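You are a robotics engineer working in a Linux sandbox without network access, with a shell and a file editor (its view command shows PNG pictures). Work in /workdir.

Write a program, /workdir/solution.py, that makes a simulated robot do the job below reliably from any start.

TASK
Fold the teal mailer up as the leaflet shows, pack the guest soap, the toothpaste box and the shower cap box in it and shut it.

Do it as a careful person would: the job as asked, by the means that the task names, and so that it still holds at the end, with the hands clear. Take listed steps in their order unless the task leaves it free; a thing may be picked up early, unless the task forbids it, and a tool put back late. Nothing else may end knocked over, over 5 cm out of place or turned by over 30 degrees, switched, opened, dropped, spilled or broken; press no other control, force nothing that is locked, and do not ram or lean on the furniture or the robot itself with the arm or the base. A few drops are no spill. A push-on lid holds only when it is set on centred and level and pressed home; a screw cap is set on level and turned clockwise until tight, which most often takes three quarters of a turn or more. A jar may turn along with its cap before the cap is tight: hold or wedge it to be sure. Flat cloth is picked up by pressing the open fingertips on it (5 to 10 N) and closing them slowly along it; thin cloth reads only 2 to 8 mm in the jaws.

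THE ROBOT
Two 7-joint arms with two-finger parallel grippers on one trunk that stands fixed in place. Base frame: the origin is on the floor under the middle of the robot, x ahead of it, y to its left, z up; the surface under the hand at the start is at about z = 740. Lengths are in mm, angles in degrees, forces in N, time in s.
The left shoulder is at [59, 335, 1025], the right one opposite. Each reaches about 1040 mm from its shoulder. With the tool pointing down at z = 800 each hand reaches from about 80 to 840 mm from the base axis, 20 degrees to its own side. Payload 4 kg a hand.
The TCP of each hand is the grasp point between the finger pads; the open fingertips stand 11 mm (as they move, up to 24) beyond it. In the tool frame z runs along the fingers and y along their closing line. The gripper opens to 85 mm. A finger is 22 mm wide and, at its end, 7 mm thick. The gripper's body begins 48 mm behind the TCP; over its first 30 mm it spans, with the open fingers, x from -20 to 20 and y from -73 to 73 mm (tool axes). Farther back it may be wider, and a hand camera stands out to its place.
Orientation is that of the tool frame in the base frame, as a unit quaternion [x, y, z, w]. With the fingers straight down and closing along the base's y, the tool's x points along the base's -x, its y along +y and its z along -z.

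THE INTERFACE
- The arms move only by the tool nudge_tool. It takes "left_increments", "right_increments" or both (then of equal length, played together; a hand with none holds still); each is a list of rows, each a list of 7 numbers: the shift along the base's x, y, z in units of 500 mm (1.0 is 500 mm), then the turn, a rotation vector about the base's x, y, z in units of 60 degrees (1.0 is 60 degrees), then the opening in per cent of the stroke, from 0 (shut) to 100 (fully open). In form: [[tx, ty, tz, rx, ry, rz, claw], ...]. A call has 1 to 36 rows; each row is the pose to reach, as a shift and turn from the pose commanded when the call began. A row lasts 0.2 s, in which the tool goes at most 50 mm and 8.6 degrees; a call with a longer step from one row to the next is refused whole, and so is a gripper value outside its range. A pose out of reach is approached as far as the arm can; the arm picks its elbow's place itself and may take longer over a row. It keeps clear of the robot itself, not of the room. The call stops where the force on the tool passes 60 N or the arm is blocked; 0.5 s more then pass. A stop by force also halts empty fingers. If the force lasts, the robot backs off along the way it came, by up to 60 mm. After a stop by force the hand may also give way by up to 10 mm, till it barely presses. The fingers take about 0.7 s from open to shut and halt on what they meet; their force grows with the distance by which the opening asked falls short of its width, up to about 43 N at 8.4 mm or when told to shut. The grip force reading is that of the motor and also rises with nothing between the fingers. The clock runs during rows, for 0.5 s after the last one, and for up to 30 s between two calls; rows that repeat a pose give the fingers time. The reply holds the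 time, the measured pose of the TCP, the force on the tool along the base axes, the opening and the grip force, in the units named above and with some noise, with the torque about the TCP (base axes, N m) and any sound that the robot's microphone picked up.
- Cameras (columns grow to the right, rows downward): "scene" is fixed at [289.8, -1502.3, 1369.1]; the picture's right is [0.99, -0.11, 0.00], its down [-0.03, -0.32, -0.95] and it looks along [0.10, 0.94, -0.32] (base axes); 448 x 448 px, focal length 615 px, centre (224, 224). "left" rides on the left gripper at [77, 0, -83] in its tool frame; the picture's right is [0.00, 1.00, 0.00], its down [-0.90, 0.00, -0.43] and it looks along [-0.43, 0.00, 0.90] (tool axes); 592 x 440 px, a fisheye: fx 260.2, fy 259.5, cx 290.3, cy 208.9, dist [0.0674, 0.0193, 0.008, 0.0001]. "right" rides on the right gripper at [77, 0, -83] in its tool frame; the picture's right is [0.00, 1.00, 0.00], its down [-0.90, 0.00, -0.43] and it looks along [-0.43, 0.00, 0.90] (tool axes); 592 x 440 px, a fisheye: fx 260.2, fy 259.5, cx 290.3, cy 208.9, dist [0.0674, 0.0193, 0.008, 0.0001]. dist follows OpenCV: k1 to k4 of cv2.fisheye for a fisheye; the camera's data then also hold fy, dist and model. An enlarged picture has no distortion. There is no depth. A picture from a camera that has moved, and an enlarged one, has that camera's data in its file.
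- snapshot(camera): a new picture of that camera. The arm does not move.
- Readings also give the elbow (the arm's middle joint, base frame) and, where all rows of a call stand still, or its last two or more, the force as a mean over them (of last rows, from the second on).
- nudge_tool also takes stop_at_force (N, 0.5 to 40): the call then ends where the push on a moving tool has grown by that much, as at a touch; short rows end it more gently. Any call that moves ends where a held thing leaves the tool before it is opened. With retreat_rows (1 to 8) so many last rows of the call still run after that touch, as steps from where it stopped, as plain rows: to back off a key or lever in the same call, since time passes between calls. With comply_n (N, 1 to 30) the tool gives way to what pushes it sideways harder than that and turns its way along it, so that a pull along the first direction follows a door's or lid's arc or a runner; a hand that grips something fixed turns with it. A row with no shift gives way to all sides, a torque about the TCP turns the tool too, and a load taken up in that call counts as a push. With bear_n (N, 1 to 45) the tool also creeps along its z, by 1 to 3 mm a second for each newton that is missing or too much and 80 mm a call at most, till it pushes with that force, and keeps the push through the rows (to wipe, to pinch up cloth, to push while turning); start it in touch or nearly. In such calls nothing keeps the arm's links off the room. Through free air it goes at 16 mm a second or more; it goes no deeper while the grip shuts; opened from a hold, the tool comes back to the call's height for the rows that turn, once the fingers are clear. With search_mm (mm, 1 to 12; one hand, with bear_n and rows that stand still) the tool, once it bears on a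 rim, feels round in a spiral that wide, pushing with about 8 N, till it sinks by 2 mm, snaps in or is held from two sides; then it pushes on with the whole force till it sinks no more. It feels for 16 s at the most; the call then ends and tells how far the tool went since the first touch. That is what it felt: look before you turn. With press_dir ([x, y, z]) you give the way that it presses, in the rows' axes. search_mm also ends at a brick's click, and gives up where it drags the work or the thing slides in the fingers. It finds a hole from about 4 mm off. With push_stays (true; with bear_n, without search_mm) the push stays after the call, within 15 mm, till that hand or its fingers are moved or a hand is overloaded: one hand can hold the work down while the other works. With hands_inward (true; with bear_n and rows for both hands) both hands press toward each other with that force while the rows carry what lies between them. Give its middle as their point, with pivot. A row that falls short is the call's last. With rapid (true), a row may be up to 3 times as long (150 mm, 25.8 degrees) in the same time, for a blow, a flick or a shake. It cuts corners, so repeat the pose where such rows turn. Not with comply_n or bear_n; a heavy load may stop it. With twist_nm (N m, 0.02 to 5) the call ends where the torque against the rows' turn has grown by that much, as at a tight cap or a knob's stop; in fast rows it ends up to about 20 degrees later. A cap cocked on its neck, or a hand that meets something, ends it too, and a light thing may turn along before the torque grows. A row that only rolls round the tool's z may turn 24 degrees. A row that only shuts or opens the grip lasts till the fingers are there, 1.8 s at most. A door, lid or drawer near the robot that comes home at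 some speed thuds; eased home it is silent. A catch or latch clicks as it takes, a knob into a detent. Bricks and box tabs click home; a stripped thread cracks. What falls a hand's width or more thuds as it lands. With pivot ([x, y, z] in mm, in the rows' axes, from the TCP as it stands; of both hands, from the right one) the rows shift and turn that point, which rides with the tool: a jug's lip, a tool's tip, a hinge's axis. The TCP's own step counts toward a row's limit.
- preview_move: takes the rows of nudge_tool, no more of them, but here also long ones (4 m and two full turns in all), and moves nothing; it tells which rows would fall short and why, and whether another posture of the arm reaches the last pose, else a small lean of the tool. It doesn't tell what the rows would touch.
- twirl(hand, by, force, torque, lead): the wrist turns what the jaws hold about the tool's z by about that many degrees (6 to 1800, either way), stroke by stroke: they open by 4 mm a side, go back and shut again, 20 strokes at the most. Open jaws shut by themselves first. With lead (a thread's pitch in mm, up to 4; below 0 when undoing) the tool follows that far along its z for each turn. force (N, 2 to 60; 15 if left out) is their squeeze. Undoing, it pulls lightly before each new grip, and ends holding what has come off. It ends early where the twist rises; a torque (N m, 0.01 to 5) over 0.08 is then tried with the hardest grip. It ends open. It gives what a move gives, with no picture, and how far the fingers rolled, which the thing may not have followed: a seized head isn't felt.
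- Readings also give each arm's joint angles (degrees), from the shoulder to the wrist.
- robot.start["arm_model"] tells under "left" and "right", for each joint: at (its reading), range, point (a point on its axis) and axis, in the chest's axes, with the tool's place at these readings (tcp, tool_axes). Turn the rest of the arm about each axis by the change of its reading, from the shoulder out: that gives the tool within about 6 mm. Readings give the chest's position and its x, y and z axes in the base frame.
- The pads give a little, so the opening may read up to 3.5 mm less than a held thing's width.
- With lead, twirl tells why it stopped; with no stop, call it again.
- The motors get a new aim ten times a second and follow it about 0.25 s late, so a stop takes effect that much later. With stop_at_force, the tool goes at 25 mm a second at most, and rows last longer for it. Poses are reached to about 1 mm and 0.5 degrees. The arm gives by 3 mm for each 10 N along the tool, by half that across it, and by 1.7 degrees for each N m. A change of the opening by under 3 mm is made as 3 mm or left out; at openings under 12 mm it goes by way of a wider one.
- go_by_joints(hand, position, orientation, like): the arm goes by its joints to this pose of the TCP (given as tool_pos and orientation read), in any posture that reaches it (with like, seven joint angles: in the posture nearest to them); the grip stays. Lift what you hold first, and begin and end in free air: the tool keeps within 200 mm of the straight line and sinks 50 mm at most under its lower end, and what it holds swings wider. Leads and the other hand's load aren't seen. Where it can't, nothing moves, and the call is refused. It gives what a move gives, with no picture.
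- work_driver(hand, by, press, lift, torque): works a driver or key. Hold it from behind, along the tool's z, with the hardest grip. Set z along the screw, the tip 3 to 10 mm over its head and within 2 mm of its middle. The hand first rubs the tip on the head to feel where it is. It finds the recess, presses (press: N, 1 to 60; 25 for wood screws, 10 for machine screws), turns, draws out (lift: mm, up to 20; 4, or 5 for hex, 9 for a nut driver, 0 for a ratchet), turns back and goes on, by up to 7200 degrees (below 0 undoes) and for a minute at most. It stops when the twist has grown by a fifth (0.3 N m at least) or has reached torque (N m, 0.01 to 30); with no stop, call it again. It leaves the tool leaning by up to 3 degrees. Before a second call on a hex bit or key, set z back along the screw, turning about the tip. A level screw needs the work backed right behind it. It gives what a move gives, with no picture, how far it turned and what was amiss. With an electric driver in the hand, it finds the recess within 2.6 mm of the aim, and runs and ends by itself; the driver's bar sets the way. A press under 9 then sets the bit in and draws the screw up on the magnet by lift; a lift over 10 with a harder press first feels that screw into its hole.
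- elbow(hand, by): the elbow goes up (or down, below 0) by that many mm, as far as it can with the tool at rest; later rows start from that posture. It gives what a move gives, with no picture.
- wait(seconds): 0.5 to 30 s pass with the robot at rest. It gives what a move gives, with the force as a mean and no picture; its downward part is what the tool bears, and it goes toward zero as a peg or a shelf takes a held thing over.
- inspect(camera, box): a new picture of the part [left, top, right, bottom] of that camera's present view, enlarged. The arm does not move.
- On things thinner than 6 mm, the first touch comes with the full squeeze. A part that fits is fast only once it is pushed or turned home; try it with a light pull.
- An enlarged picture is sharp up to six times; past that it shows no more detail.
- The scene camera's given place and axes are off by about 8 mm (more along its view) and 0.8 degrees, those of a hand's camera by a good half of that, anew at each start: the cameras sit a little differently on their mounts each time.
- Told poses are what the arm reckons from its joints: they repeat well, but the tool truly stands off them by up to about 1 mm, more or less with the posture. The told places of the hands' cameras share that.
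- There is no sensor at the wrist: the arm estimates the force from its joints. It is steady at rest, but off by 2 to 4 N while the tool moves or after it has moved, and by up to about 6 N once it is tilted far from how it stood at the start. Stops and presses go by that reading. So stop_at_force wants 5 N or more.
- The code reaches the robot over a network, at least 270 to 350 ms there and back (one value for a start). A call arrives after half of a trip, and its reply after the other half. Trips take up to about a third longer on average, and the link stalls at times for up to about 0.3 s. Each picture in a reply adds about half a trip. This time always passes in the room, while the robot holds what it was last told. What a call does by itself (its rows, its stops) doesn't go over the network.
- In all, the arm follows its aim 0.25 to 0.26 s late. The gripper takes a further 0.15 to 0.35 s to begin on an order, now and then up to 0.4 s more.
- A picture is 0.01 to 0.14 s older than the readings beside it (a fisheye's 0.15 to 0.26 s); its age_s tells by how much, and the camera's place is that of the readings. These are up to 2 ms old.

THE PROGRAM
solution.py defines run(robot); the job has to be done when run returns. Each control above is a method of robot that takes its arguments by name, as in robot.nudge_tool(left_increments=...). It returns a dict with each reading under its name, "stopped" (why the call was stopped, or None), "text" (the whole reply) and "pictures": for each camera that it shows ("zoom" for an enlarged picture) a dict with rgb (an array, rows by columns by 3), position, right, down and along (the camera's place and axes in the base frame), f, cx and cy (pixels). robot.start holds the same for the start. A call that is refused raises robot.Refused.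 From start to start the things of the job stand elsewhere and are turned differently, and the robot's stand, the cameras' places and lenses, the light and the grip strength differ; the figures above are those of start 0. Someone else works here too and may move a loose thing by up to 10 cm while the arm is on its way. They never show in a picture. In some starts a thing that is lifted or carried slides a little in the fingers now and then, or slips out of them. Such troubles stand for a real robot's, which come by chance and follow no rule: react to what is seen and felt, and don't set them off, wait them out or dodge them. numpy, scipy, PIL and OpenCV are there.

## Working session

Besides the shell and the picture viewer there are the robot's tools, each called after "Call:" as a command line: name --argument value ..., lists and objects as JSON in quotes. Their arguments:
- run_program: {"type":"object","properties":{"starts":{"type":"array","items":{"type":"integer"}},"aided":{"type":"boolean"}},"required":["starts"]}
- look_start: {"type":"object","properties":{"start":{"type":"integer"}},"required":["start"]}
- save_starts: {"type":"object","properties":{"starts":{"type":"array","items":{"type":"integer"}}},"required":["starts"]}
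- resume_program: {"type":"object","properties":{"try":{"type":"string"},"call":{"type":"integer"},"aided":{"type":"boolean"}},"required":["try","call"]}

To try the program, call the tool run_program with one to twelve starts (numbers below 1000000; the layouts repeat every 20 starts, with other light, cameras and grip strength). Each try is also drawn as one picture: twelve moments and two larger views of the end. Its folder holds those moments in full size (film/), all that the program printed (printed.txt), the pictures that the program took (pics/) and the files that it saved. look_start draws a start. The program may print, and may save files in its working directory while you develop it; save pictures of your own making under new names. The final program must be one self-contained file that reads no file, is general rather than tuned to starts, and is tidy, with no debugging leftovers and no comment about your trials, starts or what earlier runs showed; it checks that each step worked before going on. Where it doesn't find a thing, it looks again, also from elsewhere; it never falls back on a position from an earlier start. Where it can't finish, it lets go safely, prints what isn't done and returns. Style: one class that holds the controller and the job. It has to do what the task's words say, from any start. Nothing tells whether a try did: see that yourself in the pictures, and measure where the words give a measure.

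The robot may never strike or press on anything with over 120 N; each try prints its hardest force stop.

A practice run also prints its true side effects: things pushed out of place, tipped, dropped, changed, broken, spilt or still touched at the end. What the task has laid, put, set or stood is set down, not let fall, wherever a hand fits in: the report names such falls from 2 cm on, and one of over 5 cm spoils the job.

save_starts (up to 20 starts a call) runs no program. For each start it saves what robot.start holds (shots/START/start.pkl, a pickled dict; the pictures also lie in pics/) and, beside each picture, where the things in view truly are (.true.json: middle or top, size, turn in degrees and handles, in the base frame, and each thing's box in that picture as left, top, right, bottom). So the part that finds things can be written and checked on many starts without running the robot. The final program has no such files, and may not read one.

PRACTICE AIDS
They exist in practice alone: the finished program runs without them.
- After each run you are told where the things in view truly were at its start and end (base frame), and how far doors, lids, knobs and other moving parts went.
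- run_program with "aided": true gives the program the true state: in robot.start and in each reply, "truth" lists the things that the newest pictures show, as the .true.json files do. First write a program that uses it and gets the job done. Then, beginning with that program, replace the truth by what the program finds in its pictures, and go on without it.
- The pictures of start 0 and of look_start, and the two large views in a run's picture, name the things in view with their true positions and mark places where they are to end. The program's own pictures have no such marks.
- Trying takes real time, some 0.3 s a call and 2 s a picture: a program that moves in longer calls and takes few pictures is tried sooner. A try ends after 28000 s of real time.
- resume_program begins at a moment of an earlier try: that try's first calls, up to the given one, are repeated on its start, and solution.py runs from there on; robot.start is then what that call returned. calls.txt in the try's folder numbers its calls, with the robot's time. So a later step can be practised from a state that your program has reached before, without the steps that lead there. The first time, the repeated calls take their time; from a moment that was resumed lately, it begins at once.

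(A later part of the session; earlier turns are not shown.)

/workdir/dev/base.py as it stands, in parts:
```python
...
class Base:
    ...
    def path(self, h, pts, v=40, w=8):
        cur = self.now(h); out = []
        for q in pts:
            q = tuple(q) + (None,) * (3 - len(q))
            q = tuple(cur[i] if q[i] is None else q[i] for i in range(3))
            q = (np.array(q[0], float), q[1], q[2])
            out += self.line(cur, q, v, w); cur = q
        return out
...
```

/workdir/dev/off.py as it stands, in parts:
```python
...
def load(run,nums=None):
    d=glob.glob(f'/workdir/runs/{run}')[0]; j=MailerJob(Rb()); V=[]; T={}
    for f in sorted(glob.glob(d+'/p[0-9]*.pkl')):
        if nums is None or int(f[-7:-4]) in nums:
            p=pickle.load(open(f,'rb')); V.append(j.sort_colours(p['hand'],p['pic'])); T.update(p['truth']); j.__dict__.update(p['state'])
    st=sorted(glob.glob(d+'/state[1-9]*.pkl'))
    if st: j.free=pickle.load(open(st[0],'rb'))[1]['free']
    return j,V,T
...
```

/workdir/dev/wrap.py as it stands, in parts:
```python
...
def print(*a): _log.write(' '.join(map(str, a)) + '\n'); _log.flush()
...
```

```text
truly, at the start (base frame, mm): teal mailer middle [602.0, -185.0, 741.0], turned -83.0 degrees; guest soap middle [533.0, 344.0, 749.0], turned 64.0 degrees; teal mailer inside top [606.0, -185.0, 743.0], turned -83.0 degrees; toothpaste box middle [502.0, -446.0, 749.0], turned 69.0 degrees; shower cap box middle [413.0, 278.0, 748.0], turned 58.0 degrees; teal mailer front wall middle [517.0, -196.0, 741.0], turned to 0.0 degrees (shut 90.0, open 0.0); teal mailer right front ear middle [533.0, -314.0, 741.0], turned to -0.0 degrees (shut 90.0, open 0.0); teal mailer left front ear middle [504.0, -77.0, 741.0], turned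 to -0.0 degrees (shut 90.0, open 0.0); teal mailer right outer wall middle [618.0, -315.0, 741.0], turned to -0.0 degrees (shut 90.0, open 0.0); teal mailer left inner wall middle [578.0, 12.0, 741.0], turned to 0.0 degrees (shut 90.0, open 0.0); teal mailer right wall top middle [622.0, -349.0, 741.0], turned to 0.0 degrees (shut 90.0, open 0.0); teal mailer left wall top middle [583.0, -22.0, 741.0], turned to 0.0 degrees (shut 90.0, open 0.0); teal mailer left outer wall middle [587.0, -56.0, 741.0], turned to -0.0 degrees (shut 90.0, open 0.0); teal mailer back wall middle [688.0, -175.0, 741.0], turned to -0.0 degrees (shut 90.0, open 0.0); teal mailer right inner wall middle [626.0, -383.0, 741.0], turned to 0.0 degrees (shut 90.0, open 0.0); teal mailer right back ear middle [701.0, -293.0, 741.0], turned to 0.0 degrees (shut 90.0, open 0.0)
truly, at the end (base frame, mm): teal mailer right wall top middle [473.0, 68.0, 804.0], turned to 91.8 degrees (shut 90.0, open 0.0); teal mailer left wall top middle [478.0, -122.0, 805.0], turned to 90.4 degrees (shut 90.0, open 0.0); teal mailer right outer wall middle [473.0, 72.0, 773.0], turned to 89.6 degrees (shut 90.0, open 0.0); teal mailer right lid wing middle [472.0, 56.0, 779.0], turned to 100.0 degrees (shut 90.0, open 0.0); teal mailer left outer wall middle [478.0, -125.0, 773.0], turned to 89.6 degrees (shut 90.0, open 0.0); teal mailer right inner wall middle [473.0, 64.0, 773.0], turned to 87.6 degrees (shut 90.0, open 0.0); teal mailer left lid wing middle [476.0, -111.0, 779.0], turned to 98.3 degrees (shut 90.0, open 0.0); teal mailer left inner wall middle [478.0, -118.0, 773.0], turned to 89.0 degrees (shut 90.0, open 0.0); teal mailer lid middle [475.0, -27.0, 802.0], turned to 91.3 degrees (shut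 90.0, open 0.0); teal mailer front wall middle [530.0, -26.0, 773.0], turned to 89.2 degrees (shut 90.0, open 0.0); teal mailer back wall middle [421.0, -28.0, 773.0], turned to 91.2 degrees (shut 90.0, open 0.0)
truly, parts that move: teal mailer front wall turns from 90 (shut) to 0 (open) degrees: 0 at the start, -3.9 to 145.2 on the way, 89.2 at the end; teal mailer right front ear turns from 90 (shut) to 0 (open) degrees: -0 at the start, -24 to 92 on the way, 89.5 at the end; teal mailer left front ear turns from 90 (shut) to 0 (open) degrees: -0 at the start, -24 to 92 on the way, 89.5 at the end; teal mailer right outer wall turns from 90 (shut) to 0 (open) degrees: -0 at the start, -0 to 89.9 on the way, 89.6 at the end; teal mailer left inner wall turns from 90 (shut) to 0 (open) degrees: 0 at the start, 0 to 109.6 on the way, 89 at the end; teal mailer right wall top turns from 90 (shut) to 0 (open) degrees: 0 at the start, 0 to 93.1 on the way, 91.8 at the end; teal mailer left wall top turns from 90 (shut) to 0 (open) degrees: 0 at the start, -0.3 to 98.8 on the way, 90.4 at the end; teal mailer left outer wall turns from 90 (shut) to 0 (open) degrees: -0 at the start, -0 to 90.1 on the way, 89.6 at the end
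Trouble while trying to pack the shower cap box: the grip on the shower cap box missed
The mailer is packed and shut.

start 305: the program ran to its end; ended at 669 s after 201 calls; force stops 0; side effects: none; picture: runs/050_start305/film.png
truly, at the start (base frame, mm): teal mailer middle [524.0, -99.0, 741.0], turned -153.0 degrees; guest soap middle [552.0, 402.0, 749.0], turned 128.0 degrees; teal mailer inside top [526.0, -103.0, 743.0], turned -153.0 degrees; toothpaste box middle [397.0, -320.0, 749.0], turned 81.0 degrees; shower cap box middle [427.0, 60.0, 748.0], turned 92.0 degrees; teal mailer right lid wing middle [504.0, -302.0, 741.0], turned to 0.0 degrees (shut 90.0, open 0.0); teal mailer right back ear middle [457.0, -229.0, 741.0], turned to 0.0 degrees (shut 90.0, open 0.0); teal mailer lid middle [602.0, -251.0, 741.0], turned to -0.0 degrees (shut 90.0, open 0.0); teal mailer left front ear middle [592.0, 30.0, 741.0], turned to -0.0 degrees (shut 90.0, open 0.0); teal mailer tuck flap middle [638.0, -323.0, 741.0], turned to -0.0 degrees (shut 90.0, open 0.0); teal mailer back wall middle [563.0, -176.0, 741.0], turned to -0.0 degrees (shut 90.0, open 0.0); teal mailer front wall middle [485.0, -23.0, 741.0], turned to 0.0 degrees (shut 90.0, open 0.0); teal mailer right outer wall middle [408.0, -158.0, 741.0], turned to -0.0 degrees (shut 90.0, open 0.0); teal mailer right wall top middle [377.0, -174.0, 741.0], turned to -0.0 degrees (shut 90.0, open 0.0); teal mailer right inner wall middle [347.0, -190.0, 741.0], turned to 0.0 degrees (shut 90.0, open 0.0); teal mailer left lid wing middle [700.0, -202.0, 741.0], turned to 0.0 degrees (shut 90.0, open 0.0)
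truly, at the end (base frame, mm): teal mailer left wall top middle [473.0, -125.0, 805.0], turned to 88.8 degrees (shut 90.0, open 0.0); teal mailer right wall top middle [476.0, 66.0, 804.0], turned to 91.9 degrees (shut 90.0, open 0.0); teal mailer left outer wall middle [473.0, -128.0, 773.0], turned to 89.6 degrees (shut 90.0, open 0.0); teal mailer right outer wall middle [476.0, 69.0, 773.0], turned to 89.6 degrees (shut 90.0, open 0.0); teal mailer left lid wing middle [472.0, -113.0, 779.0], turned to 98.0 degrees (shut 90.0, open 0.0); teal mailer right lid wing middle [475.0, 54.0, 779.0], turned to 98.5 degrees (shut 90.0, open 0.0); teal mailer left inner wall middle [473.0, -121.0, 774.0], turned to 90.6 degrees (shut 90.0, open 0.0); teal mailer right inner wall middle [476.0, 62.0, 773.0], turned to 87.5 degrees (shut 90.0, open 0.0); teal mailer lid middle [474.0, -29.0, 802.0], turned to 91.3 degrees (shut 90.0, open 0.0); teal mailer front wall middle [529.0, -30.0, 773.0], turned to 89.2 degrees (shut 90.0, open 0.0); teal mailer back wall middle [421.0, -29.0, 773.0], turned to 91.2 degrees (shut 90.0, open 0.0)
truly, parts that move: teal mailer right lid wing turns from 90 (shut) to 0 (open) degrees: 0 at the start, 0 to 169.5 on the way, 98.5 at the end; teal mailer right back ear turns from 90 (shut) to 0 (open) degrees: 0 at the start, -1.1 to 162.3 on the way, 89.5 at the end; teal mailer lid turns from 90 (shut) to 0 (open) degrees: -0 at the start, -0 to 91.3 on the way, 91.3 at the end; teal mailer left front ear turns from 90 (shut) to 0 (open) degrees: -0 at the start, -23.5 to 91 on the way, 89.5 at the end; teal mailer tuck flap turns from 90 (shut) to 0 (open) degrees: -0 at the start, -0 to 132.8 on the way, 88.3 at the end; teal mailer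 back wall turns from 90 (shut) to 0 (open) degrees: -0 at the start, -0.5 to 91.2 on the way, 91.2 at the end; teal mailer front wall turns from 90 (shut) to 0 (open) degrees: 0 at the start, -3.3 to 145 on the way, 89.2 at the end; teal mailer right outer wall turns from 90 (shut) to 0 (open) degrees: -0 at the start, -0 to 90.5 on the way, 89.6 at the end
The mailer is packed and shut.

start 328: the program ran to its end; ended at 692 s after 209 calls; force stops 0; side effects: none; picture: runs/050_start328/film.png
truly, at the start (base frame, mm): teal mailer middle [399.0, 40.0, 741.0], turned -177.0 degrees; guest soap middle [372.0, 240.0, 749.0], turned 37.0 degrees; teal mailer inside top [399.0, 36.0, 743.0], turned -177.0 degrees; toothpaste box middle [470.0, -333.0, 749.0], turned -125.0 degrees; shower cap box middle [620.0, 253.0, 748.0], turned -17.0 degrees; teal mailer tuck flap middle [410.0, -211.0, 741.0], turned to -0.0 degrees (shut 90.0, open 0.0); teal mailer left lid wing middle [517.0, -125.0, 741.0], turned to 0.0 degrees (shut 90.0, open 0.0); teal mailer lid middle [407.0, -130.0, 741.0], turned to -0.0 degrees (shut 90.0, open 0.0); teal mailer left front ear middle [514.0, 130.0, 741.0], turned to -0.0 degrees (shut 90.0, open 0.0); teal mailer right lid wing middle [297.0, -135.0, 741.0], turned to 0.0 degrees (shut 90.0, open 0.0); teal mailer front wall middle [395.0, 126.0, 741.0], turned to 0.0 degrees (shut 90.0, open 0.0); teal mailer left back ear middle [522.0, -39.0, 741.0], turned to 0.0 degrees (shut 90.0, open 0.0); teal mailer back wall middle [403.0, -46.0, 741.0], turned to -0.0 degrees (shut 90.0, open 0.0); mailer leaflet middle [810.0, -108.0, 873.0], turned -94.0 degrees; teal mailer left outer wall middle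 [529.0, 46.0, 741.0], turned to -0.0 degrees (shut 90.0, open 0.0); teal mailer right front ear middle [276.0, 119.0, 741.0], turned to -0.0 degrees (shut 90.0, open 0.0)
truly, at the end (base frame, mm): teal mailer right wall top middle [462.0, 68.0, 804.0], turned to 91.9 degrees (shut 90.0, open 0.0); teal mailer left wall top middle [471.0, -122.0, 804.0], turned to 91.8 degrees (shut 90.0, open 0.0); teal mailer right outer wall middle [462.0, 71.0, 773.0], turned to 89.6 degrees (shut 90.0, open 0.0); teal mailer right lid wing middle [462.0, 56.0, 779.0], turned to 98.8 degrees (shut 90.0, open 0.0); teal mailer right inner wall middle [462.0, 64.0, 773.0], turned to 87.5 degrees (shut 90.0, open 0.0); teal mailer left outer wall middle [471.0, -126.0, 773.0], turned to 89.6 degrees (shut 90.0, open 0.0); teal mailer left lid wing middle [469.0, -111.0, 779.0], turned to 99.2 degrees (shut 90.0, open 0.0); teal mailer left inner wall middle [471.0, -119.0, 773.0], turned to 87.6 degrees (shut 90.0, open 0.0); teal mailer lid middle [466.0, -27.0, 802.0], turned to 91.3 degrees (shut 90.0, open 0.0); teal mailer front wall middle [521.0, -25.0, 773.0], turned to 89.2 degrees (shut 90.0, open 0.0); teal mailer back wall middle [413.0, -30.0, 773.0], turned to 91.2 degrees (shut 90.0, open 0.0); mailer leaflet middle [811.0, -108.0, 873.0], turned -94.0 degrees
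truly, parts that move: teal mailer tuck flap turns from 90 (shut) to 0 (open) degrees: -0 at the start, -0 to 132.9 on the way, 88.3 at the end; teal mailer left lid wing turns from 90 (shut) to 0 (open) degrees: 0 at the start, 0 to 169.3 on the way, 99.2 at the end; teal mailer lid turns from 90 (shut) to 0 (open) degrees: -0 at the start, -1.2 to 91.3 on the way, 91.3 at the end; teal mailer left front ear turns from 90 (shut) to 0 (open) degrees: -0 at the start, -24.5 to 90 on the way, 89.5 at the end; teal mailer right lid wing turns from 90 (shut) to 0 (open) degrees: 0 at the start, -0.1 to 168.8 on the way, 98.8 at the end; teal mailer front wall turns from 90 (shut) to 0 (open) degrees: 0 at the start, -3.7 to 145.4 on the way, 89.2 at the end; teal mailer left back ear turns from 90 (shut) to 0 (open) degrees: 0 at the start, -3.8 to 162.1 on the way, 89.5 at the end; teal mailer back wall turns from 90 (shut) to 0 (open) degrees: -0 at the start, -0.7 to 91.2 on the way, 91.2 at the end
The mailer is packed and shut.

start 349: the program ran to its end; ended at 659 s after 195 calls; force stops 0; side effects: none; picture: runs/050_start349/film.png
truly, at the start (base frame, mm): teal mailer middle [401.0, -63.0, 741.0], turned -121.0 degrees; guest soap middle [548.0, 254.0, 749.0], turned 45.0 degrees; teal mailer inside top [404.0, -65.0, 743.0], turned -121.0 degrees; toothpaste box middle [441.0, -486.0, 749.0], turned -68.0 degrees; shower cap box middle [309.0, 205.0, 748.0], turned -104.0 degrees; teal mailer left inner wall middle [504.0, 107.0, 741.0], turned to 0.0 degrees (shut 90.0, open 0.0); teal mailer left wall top middle [486.0, 78.0, 741.0], turned to 0.0 degrees (shut 90.0, open 0.0); teal mailer left outer wall middle [468.0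, 48.0, 741.0], turned to -0.0 degrees (shut 90.0, open 0.0); teal mailer left front ear middle [390.0, 82.0, 741.0], turned to -0.0 degrees (shut 90.0, open 0.0); teal mailer left back ear middle [535.0, -5.0, 741.0], turned to 0.0 degrees (shut 90.0, open 0.0); teal mailer right back ear middle [412.0, -209.0, 741.0], turned to 0.0 degrees (shut 90.0, open 0.0); teal mailer right outer wall middle [334.0, -174.0, 741.0], turned to -0.0 degrees (shut 90.0, open 0.0); teal mailer right lid wing middle [490.0, -246.0, 741.0], turned to 0.0 degrees (shut 90.0, open 0.0); teal mailer right wall top middle [315.0, -204.0, 741.0], turned to 0.0 degrees (shut 90.0, open 0.0); teal mailer back wall middle [475.0, -108.0, 741.0], turned to -0.0 degrees (shut 90.0, open 0.0); teal mailer right inner wall middle [298.0, -234.0, 741.0], turned to 0.0 degrees (shut 90.0, open 0.0)
truly, at the end (base frame, mm): teal mailer left wall top middle [482.0, -128.0, 804.0], turned to 91.8 degrees (shut 90.0, open 0.0); teal mailer right wall top middle [474.0, 62.0, 804.0], turned to 92.6 degrees (shut 90.0, open 0.0); teal mailer left outer wall middle [482.0, -131.0, 773.0], turned to 89.6 degrees (shut 90.0, open 0.0); teal mailer left lid wing middle [481.0, -117.0, 779.0], turned to 98.4 degrees (shut 90.0, open 0.0); teal mailer left inner wall middle [482.0, -124.0, 773.0], turned to 87.6 degrees (shut 90.0, open 0.0); teal mailer right outer wall middle [474.0, 65.0, 773.0], turned to 89.6 degrees (shut 90.0, open 0.0); teal mailer right lid wing middle [473.0, 50.0, 779.0], turned to 100.4 degrees (shut 90.0, open 0.0); teal mailer right inner wall middle [474.0, 58.0, 773.0], turned to 86.7 degrees (shut 90.0, open 0.0); teal mailer lid middle [478.0, -33.0, 802.0], turned to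 91.3 degrees (shut 90.0, open 0.0); teal mailer back wall middle [424.0, -35.0, 773.0], turned to 91.2 degrees (shut 90.0, open 0.0); teal mailer front wall middle [533.0, -31.0, 773.0], turned to 89.2 degrees (shut 90.0, open 0.0); mailer leaflet middle [849.0, -200.0, 873.0], turned -88.0 degrees
truly, parts that move: teal mailer left inner wall turns from 90 (shut) to 0 (open) degrees: 0 at the start, 0 to 109.6 on the way, 87.6 at the end; teal mailer left wall top turns from 90 (shut) to 0 (open) degrees: 0 at the start, -0.2 to 93 on the way, 91.8 at the end; teal mailer left outer wall turns from 90 (shut) to 0 (open) degrees: -0 at the start, -0 to 90.2 on the way, 89.6 at the end; teal mailer left front ear turns from 90 (shut) to 0 (open) degrees: -0 at the start, -24 to 91.4 on the way, 89.5 at the end; teal mailer left back ear turns from 90 (shut) to 0 (open) degrees: 0 at the start, -3.1 to 161.4 on the way, 89.5 at the end; teal mailer right back ear turns from 90 (shut) to 0 (open) degrees: 0 at the start, -1.1 to 161.7 on the way, 89.5 at the end; teal mailer right outer wall turns from 90 (shut) to 0 (open) degrees: -0 at the start, -0 to 90.5 on the way, 89.6 at the end; teal mailer right lid wing turns from 90 (shut) to 0 (open) degrees: 0 at the start, 0 to 172 on the way, 100.4 at the end
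The mailer is packed and shut.

start 370: the program ran to its end; ended at 645 s after 195 calls; force stops 0; side effects: none; picture: runs/050_start370/film.png
truly, at the start (base frame, mm): teal mailer middle [387.0, -71.0, 741.0], turned -116.0 degrees; guest soap middle [460.0, 340.0, 749.0], turned -97.0 degrees; teal mailer inside top [391.0, -73.0, 743.0], turned -116.0 degrees; toothpaste box middle [455.0, -340.0, 749.0], turned -6.0 degrees; shower cap box middle [403.0, 241.0, 748.0], turned 56.0 degrees; teal mailer right lid wing middle [494.0, -244.0, 741.0], turned to 0.0 degrees (shut 90.0, open 0.0); teal mailer right back ear middle [412.0, -215.0, 741.0], turned to 0.0 degrees (shut 90.0, open 0.0); teal mailer lid middle [541.0, -145.0, 741.0], turned to -0.0 degrees (shut 90.0, open 0.0); teal mailer back wall middle [465.0, -108.0, 741.0], turned to -0.0 degrees (shut 90.0, open 0.0); teal mailer tuck flap middle [614.0, -180.0, 741.0], turned to -0.0 degrees (shut 90.0, open 0.0); teal mailer right outer wall middle [331.0, -188.0, 741.0], turned to -0.0 degrees (shut 90.0, open 0.0); teal mailer right wall top middle [316.0, -220.0, 741.0], turned to 0.0 degrees (shut 90.0, open 0.0); teal mailer right inner wall middle [301.0, -251.0, 741.0], turned to 0.0 degrees (shut 90.0, open 0.0); teal mailer left inner wall middle [474.0, 109.0, 741.0], turned to 0.0 degrees (shut 90.0, open 0.0); teal mailer left lid wing middle [589.0, -45.0, 741.0], turned to 0.0 degrees (shut 90.0, open 0.0); teal mailer left wall top middle [459.0, 78.0, 741.0], turned to 0.0 degrees (shut 90.0, open 0.0)
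truly, at the end (base frame, mm): teal mailer right wall top middle [467.0, 66.0, 804.0], turned to 92.1 degrees (shut 90.0, open 0.0); teal mailer left wall top middle [469.0, -124.0, 804.0], turned to 91.7 degrees (shut 90.0, open 0.0); teal mailer right outer wall middle [467.0, 70.0, 773.0], turned to 89.6 degrees (shut 90.0, open 0.0); teal mailer right lid wing middle [466.0, 54.0, 779.0], turned to 99.4 degrees (shut 90.0, open 0.0); teal mailer left outer wall middle [469.0, -127.0, 773.0], turned to 89.6 degrees (shut 90.0, open 0.0); teal mailer left lid wing middle [468.0, -112.0, 779.0], turned to 98.6 degrees (shut 90.0, open 0.0); teal mailer right inner wall middle [467.0, 63.0, 773.0], turned to 87.3 degrees (shut 90.0, open 0.0); teal mailer left inner wall middle [469.0, -120.0, 773.0], turned to 87.7 degrees (shut 90.0, open 0.0); teal mailer lid middle [468.0, -29.0, 802.0], turned to 91.3 degrees (shut 90.0, open 0.0); teal mailer front wall middle [523.0, -28.0, 773.0], turned to 89.2 degrees (shut 90.0, open 0.0); teal mailer back wall middle [414.0, -29.0, 773.0], turned to 91.2 degrees (shut 90.0, open 0.0); mailer leaflet middle [828.0, -111.0, 873.0], turned -101.0 degrees
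truly, parts that move: teal mailer right lid wing turns from 90 (shut) to 0 (open) degrees: 0 at the start, 0 to 169.7 on the way, 99.4 at the end; teal mailer right back ear turns from 90 (shut) to 0 (open) degrees: 0 at the start, -1 to 165.1 on the way, 89.5 at the end; teal mailer lid turns from 90 (shut) to 0 (open) degrees: -0 at the start, -0.8 to 91.3 on the way, 91.3 at the end; teal mailer back wall turns from 90 (shut) to 0 (open) degrees: -0 at the start, -0.8 to 91.2 on the way, 91.2 at the end; teal mailer tuck flap turns from 90 (shut) to 0 (open) degrees: -0 at the start, -0 to 132.2 on the way, 88.3 at the end; teal mailer right outer wall turns from 90 (shut) to 0 (open) degrees: -0 at the start, -0 to 90.5 on the way, 89.6 at the end; teal mailer right wall top turns from 90 (shut) to 0 (open) degrees: 0 at the start, 0 to 94.3 on the way, 92.1 at the end; teal mailer right inner wall turns from 90 (shut) to 0 (open) degrees: 0 at the start, 0 to 109.8 on the way, 87.3 at the end
The mailer is packed and shut.

start 391: the program ran to its end; ended at 628 s after 193 calls; force stops 0; side effects: none; picture: runs/050_start391/film.png
truly, at the start (base frame, mm): teal mailer middle [598.0, 11.0, 741.0], turned -147.0 degrees; guest soap middle [452.0, 349.0, 749.0], turned -111.0 degrees; teal mailer inside top [600.0, 8.0, 743.0], turned -147.0 degrees; toothpaste box middle [529.0, -385.0, 749.0], turned 50.0 degrees; shower cap box middle [541.0, 230.0, 748.0], turned -4.0 degrees; teal mailer right inner wall middle [432.0, -99.0, 741.0], turned to 0.0 degrees (shut 90.0, open 0.0); teal mailer right wall top middle [461.0, -80.0, 741.0], turned to 0.0 degrees (shut 90.0, open 0.0); teal mailer right outer wall middle [490.0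, -61.0, 741.0], turned to -0.0 degrees (shut 90.0, open 0.0); teal mailer right back ear middle [545.0, -125.0, 741.0], turned to 0.0 degrees (shut 90.0, open 0.0); teal mailer right front ear middle [452.0, 16.0, 741.0], turned to -0.0 degrees (shut 90.0, open 0.0); teal mailer right lid wing middle [600.0, -192.0, 741.0], turned to 0.0 degrees (shut 90.0, open 0.0); teal mailer back wall middle [646.0, -61.0, 741.0], turned to -0.0 degrees (shut 90.0, open 0.0); teal mailer front wall middle [551.0, 82.0, 741.0], turned to 0.0 degrees (shut 90.0, open 0.0); teal mailer left front ear middle [651.0, 147.0, 741.0], turned to -0.0 degrees (shut 90.0, open 0.0); teal mailer lid middle [692.0, -131.0, 741.0], turned to -0.0 degrees (shut 90.0, open 0.0); teal mailer tuck flap middle [737.0, -199.0, 741.0], turned to -0.0 degrees (shut 90.0, open 0.0)
truly, at the end (base frame, mm): teal mailer right wall top middle [479.0, 67.0, 804.0], turned to 92.7 degrees (shut 90.0, open 0.0); teal mailer left wall top middle [482.0, -124.0, 804.0], turned to 91.9 degrees (shut 90.0, open 0.0); teal mailer right outer wall middle [479.0, 70.0, 773.0], turned to 89.6 degrees (shut 90.0, open 0.0); teal mailer right lid wing middle [478.0, 54.0, 779.0], turned to 100.5 degrees (shut 90.0, open 0.0); teal mailer left outer wall middle [482.0, -127.0, 773.0], turned to 89.6 degrees (shut 90.0, open 0.0); teal mailer left lid wing middle [480.0, -112.0, 779.0], turned to 98.8 degrees (shut 90.0, open 0.0); teal mailer right inner wall middle [479.0, 63.0, 773.0], turned to 86.6 degrees (shut 90.0, open 0.0); teal mailer left inner wall middle [481.0, -120.0, 773.0], turned to 87.4 degrees (shut 90.0, open 0.0); teal mailer lid middle [480.0, -28.0, 802.0], turned to 91.3 degrees (shut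 90.0, open 0.0); teal mailer front wall middle [535.0, -28.0, 773.0], turned to 89.2 degrees (shut 90.0, open 0.0); teal mailer back wall middle [426.0, -29.0, 773.0], turned to 91.2 degrees (shut 90.0, open 0.0)
truly, parts that move: teal mailer right inner wall turns from 90 (shut) to 0 (open) degrees: 0 at the start, 0 to 109.7 on the way, 86.6 at the end; teal mailer right wall top turns from 90 (shut) to 0 (open) degrees: 0 at the start, 0 to 94.6 on the way, 92.7 at the end; teal mailer right outer wall turns from 90 (shut) to 0 (open) degrees: -0 at the start, -0 to 89.9 on the way, 89.6 at the end; teal mailer right back ear turns from 90 (shut) to 0 (open) degrees: 0 at the start, -1.1 to 161.6 on the way, 89.5 at the end; teal mailer right front ear turns from 90 (shut) to 0 (open) degrees: -0 at the start, -26 to 91.7 on the way, 89.5 at the end; teal mailer right lid wing turns from 90 (shut) to 0 (open) degrees: 0 at the start, -0.2 to 172 on the way, 100.5 at the end; teal mailer back wall turns from 90 (shut) to 0 (open) degrees: -0 at the start, -0.6 to 91.2 on the way, 91.2 at the end; teal mailer front wall turns from 90 (shut) to 0 (open) degrees: 0 at the start, -3.5 to 145.9 on the way, 89.2 at the end
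The mailer is packed and shut.

start 412: the program ran to its end; ended at 702 s after 222 calls; force stops 0; side effects: none; picture: runs/050_start412/film.png
truly, at the start (base frame, mm): teal mailer middle [484.0, -108.0, 741.0], turned 28.0 degrees; guest soap middle [560.0, 329.0, 749.0], turned -79.0 degrees; teal mailer inside top [482.0, -104.0, 743.0], turned 28.0 degrees; toothpaste box middle [477.0, -316.0, 749.0], turned 21.0 degrees; shower cap box middle [542.0, 199.0, 748.0], turned 92.0 degrees; teal mailer front wall middle [524.0, -184.0, 741.0], turned to 0.0 degrees (shut 90.0, open 0.0); teal mailer left front ear middle [418.0, -238.0, 741.0], turned to -0.0 degrees (shut 90.0, open 0.0); teal mailer left outer wall middle [369.0, -169.0, 741.0], turned to -0.0 degrees (shut 90.0, open 0.0); teal mailer left wall top middle [338.0, -185.0, 741.0], turned to 0.0 degrees (shut 90.0, open 0.0); teal mailer right front ear middle [629.0, -127.0, 741.0], turned to -0.0 degrees (shut 90.0, open 0.0); teal mailer left inner wall middle [308.0, -201.0, 741.0], turned to 0.0 degrees (shut 90.0, open 0.0); teal mailer right lid wing middle [502.0, 94.0, 741.0], turned to 0.0 degrees (shut 90.0, open 0.0); teal mailer back wall middle [444.0, -32.0, 741.0], turned to -0.0 degrees (shut 90.0, open 0.0); teal mailer left back ear middle [339.0, -89.0, 741.0], turned to 0.0 degrees (shut 90.0, open 0.0); teal mailer right outer wall middle [599.0, -47.0, 741.0], turned to -0.0 degrees (shut 90.0, open 0.0); teal mailer tuck flap middle [367.0, 114.0, 741.0], turned to -0.0 degrees (shut 90.0, open 0.0)
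truly, at the end (base frame, mm): teal mailer left wall top middle [478.0, -125.0, 804.0], turned to 92.2 degrees (shut 90.0, open 0.0); teal mailer right wall top middle [468.0, 65.0, 804.0], turned to 92.2 degrees (shut 90.0, open 0.0); teal mailer left outer wall middle [478.0, -128.0, 773.0], turned to 89.6 degrees (shut 90.0, open 0.0); teal mailer right outer wall middle [468.0, 69.0, 773.0], turned to 89.6 degrees (shut 90.0, open 0.0); teal mailer left lid wing middle [476.0, -113.0, 779.0], turned to 98.4 degrees (shut 90.0, open 0.0); teal mailer right lid wing middle [468.0, 54.0, 779.0], turned to 99.0 degrees (shut 90.0, open 0.0); teal mailer left inner wall middle [478.0, -121.0, 773.0], turned to 87.2 degrees (shut 90.0, open 0.0); teal mailer right inner wall middle [468.0, 62.0, 773.0], turned to 87.1 degrees (shut 90.0, open 0.0); teal mailer lid middle [473.0, -30.0, 802.0], turned to 91.2 degrees (shut 90.0, open 0.0); teal mailer back wall middle [419.0, -32.0, 773.0], turned to 91.2 degrees (shut 90.0, open 0.0); teal mailer front wall middle [528.0, -27.0, 773.0], turned to 89.2 degrees (shut 90.0, open 0.0)
truly, parts that move: teal mailer front wall turns from 90 (shut) to 0 (open) degrees: 0 at the start, -3.8 to 145 on the way, 89.2 at the end; teal mailer left front ear turns from 90 (shut) to 0 (open) degrees: -0 at the start, -23.4 to 91.7 on the way, 89.5 at the end; teal mailer left outer wall turns from 90 (shut) to 0 (open) degrees: -0 at the start, -0 to 90 on the way, 89.6 at the end; teal mailer left wall top turns from 90 (shut) to 0 (open) degrees: 0 at the start, -0.3 to 98.6 on the way, 92.2 at the end; teal mailer right front ear turns from 90 (shut) to 0 (open) degrees: -0 at the start, -23.4 to 91.4 on the way, 89.5 at the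 end; teal mailer left inner wall turns from 90 (shut) to 0 (open) degrees: 0 at the start, 0 to 109.4 on the way, 87.2 at the end; teal mailer right lid wing turns from 90 (shut) to 0 (open) degrees: 0 at the start, 0 to 169.1 on the way, 99 at the end; teal mailer back wall turns from 90 (shut) to 0 (open) degrees: -0 at the start, -0.8 to 91.2 on the way, 91.2 at the end
Trouble while trying to pack the shower cap box: stopped in row 7 (left hand): the held thing left the tool; the commanded pose is now the measured one
The mailer is packed and shut.

start 434: the program ran to its end; ended at 647 s after 188 calls; force stops 0; side effects: none; picture: runs/050_start434/film.png
truly, at the start (base frame, mm): teal mailer middle [534.0, 108.0, 741.0], turned -147.0 degrees; guest soap middle [438.0, 382.0, 749.0], turned 129.0 degrees; teal mailer inside top [536.0, 105.0, 743.0], turned -147.0 degrees; toothpaste box middle [453.0, -207.0, 749.0], turned -94.0 degrees; shower cap box middle [706.0, 405.0, 748.0], turned -133.0 degrees; teal mailer right inner wall middle [366.0, 0.0, 741.0], turned to 0.0 degrees (shut 90.0, open 0.0); teal mailer right wall top middle [395.0, 19.0, 741.0], turned to 0.0 degrees (shut 90.0, open 0.0); teal mailer right outer wall middle [424.0, 38.0, 741.0], turned to -0.0 degrees (shut 90.0, open 0.0); teal mailer right back ear middle [479.0, -28.0, 741.0], turned to 0.0 degrees (shut 90.0, open 0.0); teal mailer right front ear middle [388.0, 115.0, 741.0], turned to -0.0 degrees (shut 90.0, open 0.0); teal mailer right lid wing middle [533.0, -95.0, 741.0], turned to 0.0 degrees (shut 90.0, open 0.0); teal mailer left front ear middle [588.0, 243.0, 741.0], turned to -0.0 degrees (shut 90.0, open 0.0); teal mailer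 back wall middle [580.0, 35.0, 741.0], turned to -0.0 degrees (shut 90.0, open 0.0); teal mailer front wall middle [487.0, 180.0, 741.0], turned to 0.0 degrees (shut 90.0, open 0.0); teal mailer lid middle [626.0, -36.0, 741.0], turned to -0.0 degrees (shut 90.0, open 0.0); teal mailer left outer wall middle [643.0, 178.0, 741.0], turned to -0.0 degrees (shut 90.0, open 0.0)
truly, at the end (base frame, mm): teal mailer right wall top middle [470.0, 66.0, 804.0], turned to 92.8 degrees (shut 90.0, open 0.0); teal mailer left wall top middle [477.0, -124.0, 804.0], turned to 92.5 degrees (shut 90.0, open 0.0); teal mailer right outer wall middle [470.0, 70.0, 773.0], turned to 89.6 degrees (shut 90.0, open 0.0); teal mailer right lid wing middle [469.0, 55.0, 779.0], turned to 98.4 degrees (shut 90.0, open 0.0); teal mailer left outer wall middle [477.0, -127.0, 773.0], turned to 89.6 degrees (shut 90.0, open 0.0); teal mailer left lid wing middle [476.0, -112.0, 779.0], turned to 98.4 degrees (shut 90.0, open 0.0); teal mailer right inner wall middle [470.0, 63.0, 773.0], turned to 86.6 degrees (shut 90.0, open 0.0); teal mailer left inner wall middle [477.0, -120.0, 773.0], turned to 86.9 degrees (shut 90.0, open 0.0); teal mailer lid middle [473.0, -29.0, 802.0], turned to 91.3 degrees (shut 90.0, open 0.0); teal mailer front wall middle [529.0, -27.0, 773.0], turned to 89.2 degrees (shut 90.0, open 0.0); teal mailer back wall middle [420.0, -31.0, 773.0], turned to 91.2 degrees (shut 90.0, open 0.0)
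truly, parts that move: teal mailer right inner wall turns from 90 (shut) to 0 (open) degrees: 0 at the start, 0 to 110 on the way, 86.6 at the end; teal mailer right wall top turns from 90 (shut) to 0 (open) degrees: 0 at the start, 0 to 94.2 on the way, 92.8 at the end; teal mailer right outer wall turns from 90 (shut) to 0 (open) degrees: -0 at the start, -0 to 90.5 on the way, 89.6 at the end; teal mailer right back ear turns from 90 (shut) to 0 (open) degrees: 0 at the start, -1.1 to 164.2 on the way, 89.5 at the end; teal mailer right front ear turns from 90 (shut) to 0 (open) degrees: -0 at the start, -25.5 to 91.8 on the way, 89.5 at the end; teal mailer right lid wing turns from 90 (shut) to 0 (open) degrees: 0 at the start, 0 to 172 on the way, 98.4 at the end; teal mailer left front ear turns from 90 (shut) to 0 (open) degrees: -0 at the start, -25.5 to 91.3 on the way, 89.5 at the end; teal mailer back wall turns from 90 (shut) to 0 (open) degrees: -0 at the start, -0.8 to 91.2 on the way, 91.2 at the end
The mailer is packed and shut.

start 458: the program ran to its end; ended at 669 s after 200 calls; force stops 0; side effects: none; picture: runs/050_start458/film.png
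truly, at the start (base frame, mm): teal mailer middle [459.0, -61.0, 741.0], turned 165.0 degrees; guest soap middle [427.0, 230.0, 749.0], turned 73.0 degrees; teal mailer inside top [458.0, -65.0, 743.0], turned 165.0 degrees; toothpaste box middle [302.0, -388.0, 749.0], turned 5.0 degrees; shower cap box middle [516.0, 204.0, 748.0], turned 35.0 degrees; teal mailer left lid wing middle [522.0, -254.0, 741.0], turned to 0.0 degrees (shut 90.0, open 0.0); teal mailer tuck flap middle [394.0, -304.0, 741.0], turned to -0.0 degrees (shut 90.0, open 0.0); teal mailer lid middle [415.0, -226.0, 741.0], turned to -0.0 degrees (shut 90.0, open 0.0); teal mailer left back ear middle [552.0, -173.0, 741.0], turned to 0.0 degrees (shut 90.0, open 0.0); teal mailer back wall middle [437.0, -144.0, 741.0], turned to -0.0 degrees (shut 90.0, open 0.0); teal mailer right front ear middle [366.0, 51.0, 741.0], turned to -0.0 degrees (shut 90.0, open 0.0); teal mailer front wall middle [481.0, 22.0, 741.0], turned to 0.0 degrees (shut 90.0, open 0.0); teal mailer right lid wing middle [309.0, -198.0, 741.0], turned to 0.0 degrees (shut 90.0, open 0.0); teal mailer left outer wall middle [585.0, -94.0, 741.0], turned to -0.0 degrees (shut 90.0, open 0.0); teal mailer left wall top middle [618.0, -103.0, 741.0], turned to 0.0 degrees (shut 90.0, open 0.0); teal mailer left inner wall middle [651.0, -112.0, 741.0], turned to 0.0 degrees (shut 90.0, open 0.0)
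truly, at the end (base frame, mm): teal mailer right wall top middle [473.0, 68.0, 804.0], turned to 92.7 degrees (shut 90.0, open 0.0); teal mailer left wall top middle [477.0, -123.0, 804.0], turned to 91.7 degrees (shut 90.0, open 0.0); teal mailer right outer wall middle [473.0, 71.0, 773.0], turned to 89.6 degrees (shut 90.0, open 0.0); teal mailer right lid wing middle [472.0, 56.0, 779.0], turned to 98.7 degrees (shut 90.0, open 0.0); teal mailer left outer wall middle [478.0, -126.0, 773.0], turned to 89.6 degrees (shut 90.0, open 0.0); teal mailer left lid wing middle [476.0, -111.0, 779.0], turned to 98.6 degrees (shut 90.0, open 0.0); teal mailer right inner wall middle [473.0, 64.0, 773.0], turned to 86.6 degrees (shut 90.0, open 0.0); teal mailer left inner wall middle [477.0, -119.0, 773.0], turned to 87.7 degrees (shut 90.0, open 0.0); teal mailer lid middle [475.0, -27.0, 802.0], turned to 91.3 degrees (shut 90.0, open 0.0); teal mailer front wall middle [530.0, -26.0, 773.0], turned to 89.2 degrees (shut 90.0, open 0.0); teal mailer back wall middle [421.0, -29.0, 773.0], turned to 91.2 degrees (shut 90.0, open 0.0); mailer leaflet middle [839.0, -120.0, 873.0], turned -90.0 degrees
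truly, parts that move: teal mailer left lid wing turns from 90 (shut) to 0 (open) degrees: 0 at the start, 0 to 168.2 on the way, 98.6 at the end; teal mailer tuck flap turns from 90 (shut) to 0 (open) degrees: -0 at the start, -0 to 131.9 on the way, 88.3 at the end; teal mailer lid turns from 90 (shut) to 0 (open) degrees: -0 at the start, -0.1 to 91.3 on the way, 91.3 at the end; teal mailer left back ear turns from 90 (shut) to 0 (open) degrees: 0 at the start, -3.1 to 159.4 on the way, 89.5 at the end; teal mailer back wall turns from 90 (shut) to 0 (open) degrees: -0 at the start, -0.8 to 91.2 on the way, 91.2 at the end; teal mailer right front ear turns from 90 (shut) to 0 (open) degrees: -0 at the start, -21.8 to 92.9 on the way, 89.5 at the end; teal mailer front wall turns from 90 (shut) to 0 (open) degrees: 0 at the start, -3.9 to 144.5 on the way, 89.2 at the end; teal mailer right lid wing turns from 90 (shut) to 0 (open) degrees: 0 at the start, -0.1 to 169 on the way, 98.7 at the end
The mailer is packed and shut.
```

```bash
cd /workdir && cmp solution.py dev/final_049.py && echo same && ls -d runs/050_* | wc -l && python3 dev/sheet.py 050; grep -H "" runs/049_*/printed.txt runs/050_*/printed.txt | grep -v "packed and shut" | cut -c1-200
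```

```text
same
12
runs/049_start156/printed.txt:Trouble while trying to make room for folding: the grip on the guest soap missed
runs/049_start199/printed.txt:Trouble while trying to make room for folding: the grip on the toothpaste box missed
runs/050_start221/printed.txt:Trouble while trying to make room for folding: the grip on the toothpaste box missed
runs/050_start284/printed.txt:Trouble while trying to pack the shower cap box: the grip on the shower cap box missed
runs/050_start412/printed.txt:Trouble while trying to pack the shower cap box: stopped in row 7 (left hand): the held thing left the tool; the commanded pose is now the measured one
```

View /workdir/pics/sheet_050.png

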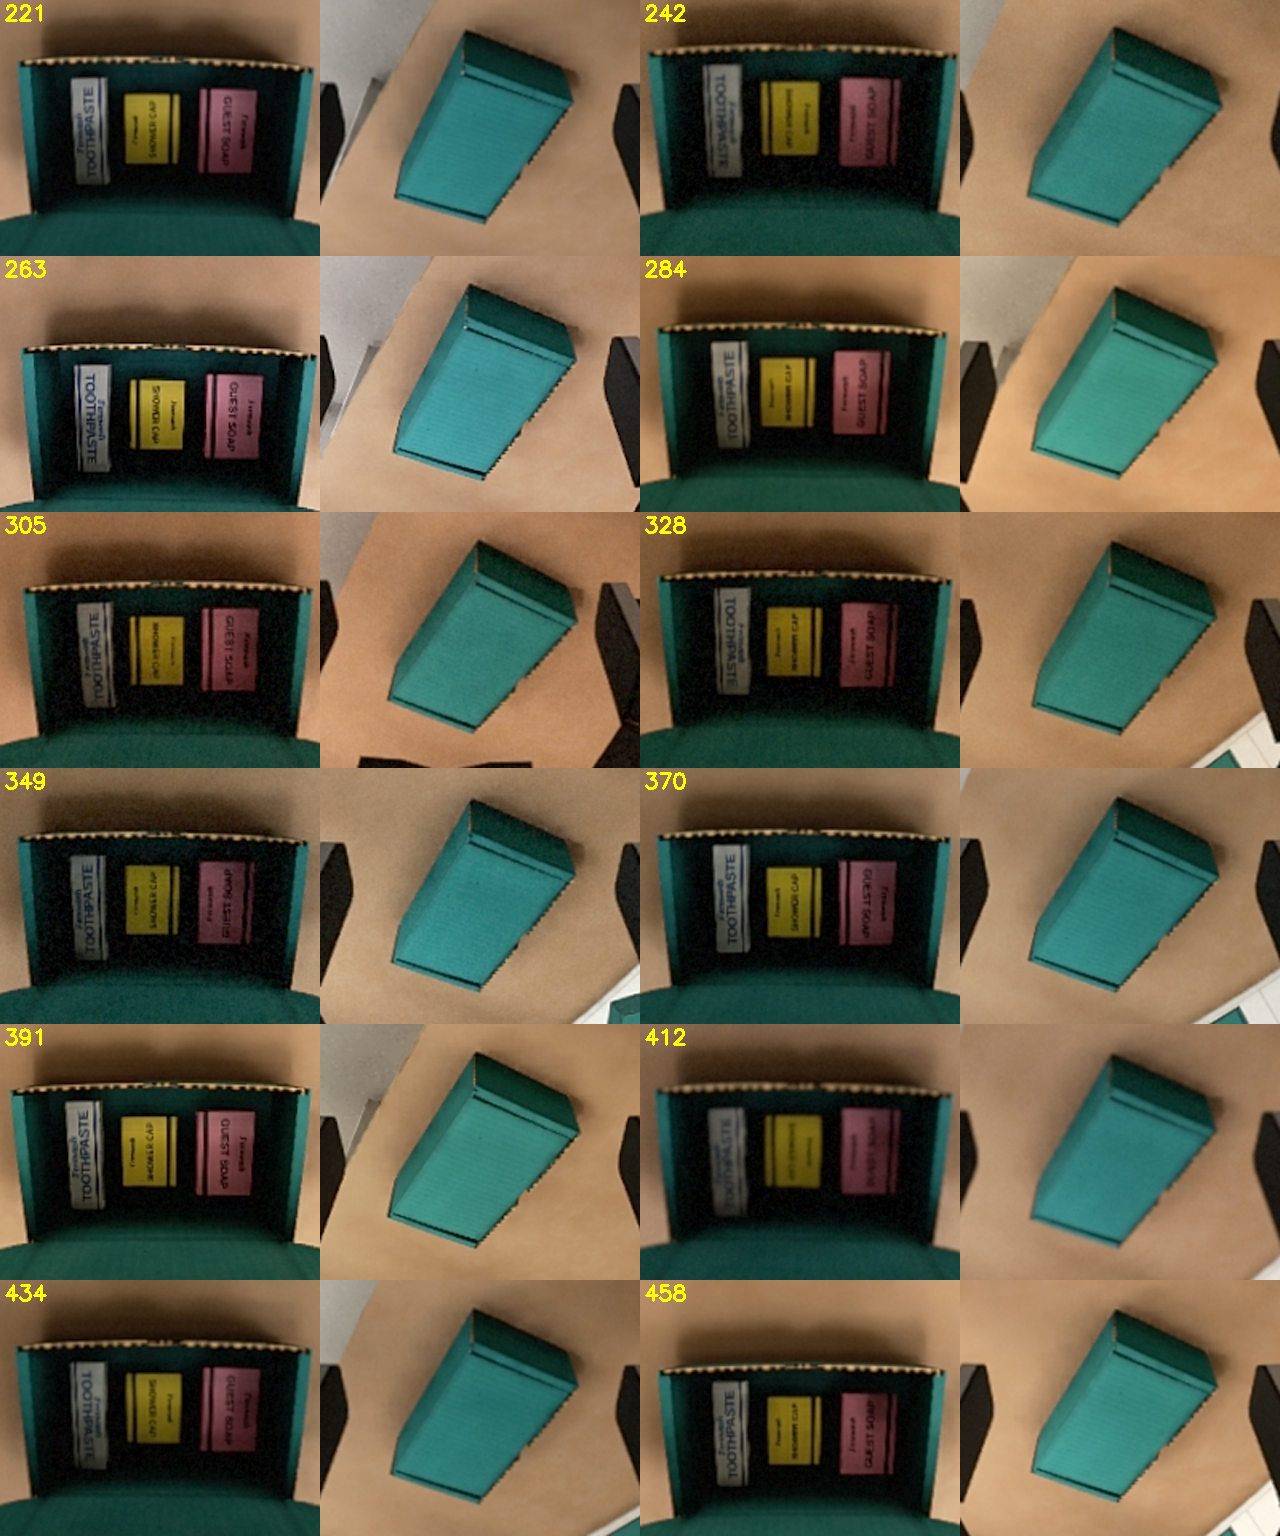

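```bash
cd /workdir; python3 - <<'EOF'
import glob, json, os
for d in ['049_start156','049_start199','050_start221','050_start284','050_start412']:
    js = sorted(glob.glob(f'runs/{d}/pics/*.json'), key=lambda p: int(os.path.basename(p).split('_')[0]))
    out = []
    for j in js:
        c = json.load(open(j))
        if 'scene' not in j and c['position'][2] < 990:
            out.append(os.path.basename(j)[:5] + str([round(x) for x in c['position']]).replace(' ', ''))
    print(d, ' '.join(out)); print()
EOF
```

```text
049_start156 020_l[567,153,963] 022_l[567,153,893] 034_l[611,160,963] 036_l[612,162,893] 044_l[665,352,941] 047_l[721,328,963] 049_l[715,326,893] 058_l[665,448,941] 163_l[650,351,963] 165_l[649,353,893] 170_l[579,173,869] 180_r[566,-508,963] 182_r[567,-507,893] 187_r[596,-226,871] 197_l[650,448,962] 199_l[650,448,892] 205_l[579,172,869]

049_start199 023_l[520,342,962] 026_l[523,344,893] 034_l[664,385,940] 037_r[415,-185,963] 039_r[417,-185,893] 050_r[390,-80,963] 052_r[392,-83,893] 060_r[666,-407,943] 173_l[649,385,963] 175_l[648,387,893] 180_l[576,177,869] 190_r[652,-407,962] 192_r[652,-408,892] 197_r[594,-223,871] 207_l[326,500,964] 209_l[325,499,893] 214_l[576,176,870]

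050_start221 018_r[651,-285,963] 020_r[648,-286,892] 031_r[648,-202,963] 034_r[646,-202,893] 042_r[666,-407,943] 155_l[536,372,963] 157_l[538,375,893] 162_l[577,175,869] 172_r[652,-406,962] 174_r[652,-407,892] 179_r[604,-224,871] 189_l[630,410,963] 191_l[635,409,893] 196_l[577,175,870]

050_start284 017_l[459,354,963] 019_l[462,350,893] 027_l[744,335,942] 031_r[530,-363,963] 033_r[532,-364,893] 041_r[620,-452,943] 149_l[575,421,963] 151_l[573,423,893] 156_l[582,170,870] 166_r[604,-450,963] 168_r[604,-451,893] 174_r[584,-228,871] 183_l[729,337,963] 186_l[729,335,893] 194_l[730,332,963] 196_l[657,319,892] 202_l[582,170,870]

050_start412 018_l[574,240,963] 020_l[573,241,892] 029_l[665,351,941] 032_l[544,108,962] 034_l[543,110,893] 042_l[664,447,942] 045_r[558,-282,963] 047_r[559,-279,893] 055_r[665,-407,942] 173_l[649,352,965] 175_l[650,351,895] 180_l[576,173,871] 190_r[650,-405,963] 192_r[649,-406,893] 197_r[586,-227,871] 207_l[649,447,965] 209_l[648,449,895] 218_l[647,447,963] 220_l[624,366,893] 225_l[574,171,870]
```

```bash
cd /workdir && python3 - <<'EOF'
import glob, json, os, cv2, numpy as np
rows = []
for d, side, a, b in [('049_start156','left',22,34),('049_start199','right',39,50),('050_start221','right',20,31),('050_start284','left',186,194),('050_start412','left',209,218)]:
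    ps = [p for p in sorted(glob.glob(f'runs/{d}/pics/*_{side}.png')) if a <= int(os.path.basename(p)[:3]) <= b]
    print(d, [os.path.basename(p)[:3] for p in ps])
    ps = (ps[:3] + ps[-1:]) if len(ps) > 4 else ps
    t = []
    for p in ps:
        im = cv2.resize(cv2.imread(p), (296, 220), interpolation=cv2.INTER_AREA)
        cv2.putText(im, d[-3:] + ' #' + os.path.basename(p)[:3], (4, 212), 0, .5, (0, 255, 255), 1)
        t.append(im)
    t += [np.zeros_like(t[0])] * (4 - len(t))
    rows.append(np.hstack(t))
cv2.imwrite('pics/misses_050.png', np.vstack(rows))
EOF
sed -n 165,186p runs/050_start412/calls.txt
```

```text
049_start156 ['022', '031', '034']
049_start199 ['039', '046', '050']
050_start221 ['020', '027', '031']
050_start284 ['186', '192', '194']
050_start412 ['209', '216', '218']
165 538.7 s snapshot
166 539.3 s snapshot
167 543.0 s nudge_tool
168 543.4 s snapshot
169 545.3 s nudge_tool
170 545.6 s snapshot
171 549.8 s nudge_tool
172 551.0 s nudge_tool
173 553.0 s nudge_tool
174 558.1 s nudge_tool
175 558.4 s snapshot
176 558.9 s snapshot
177 563.0 s nudge_tool
178 563.3 s snapshot
179 565.7 s nudge_tool
180 566.0 s snapshot
181 570.3 s nudge_tool
182 571.5 s nudge_tool
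183 573.7 s nudge_tool
184 574.1 s snapshot
185 574.7 s snapshot
186 577.5 s nudge_tool
```

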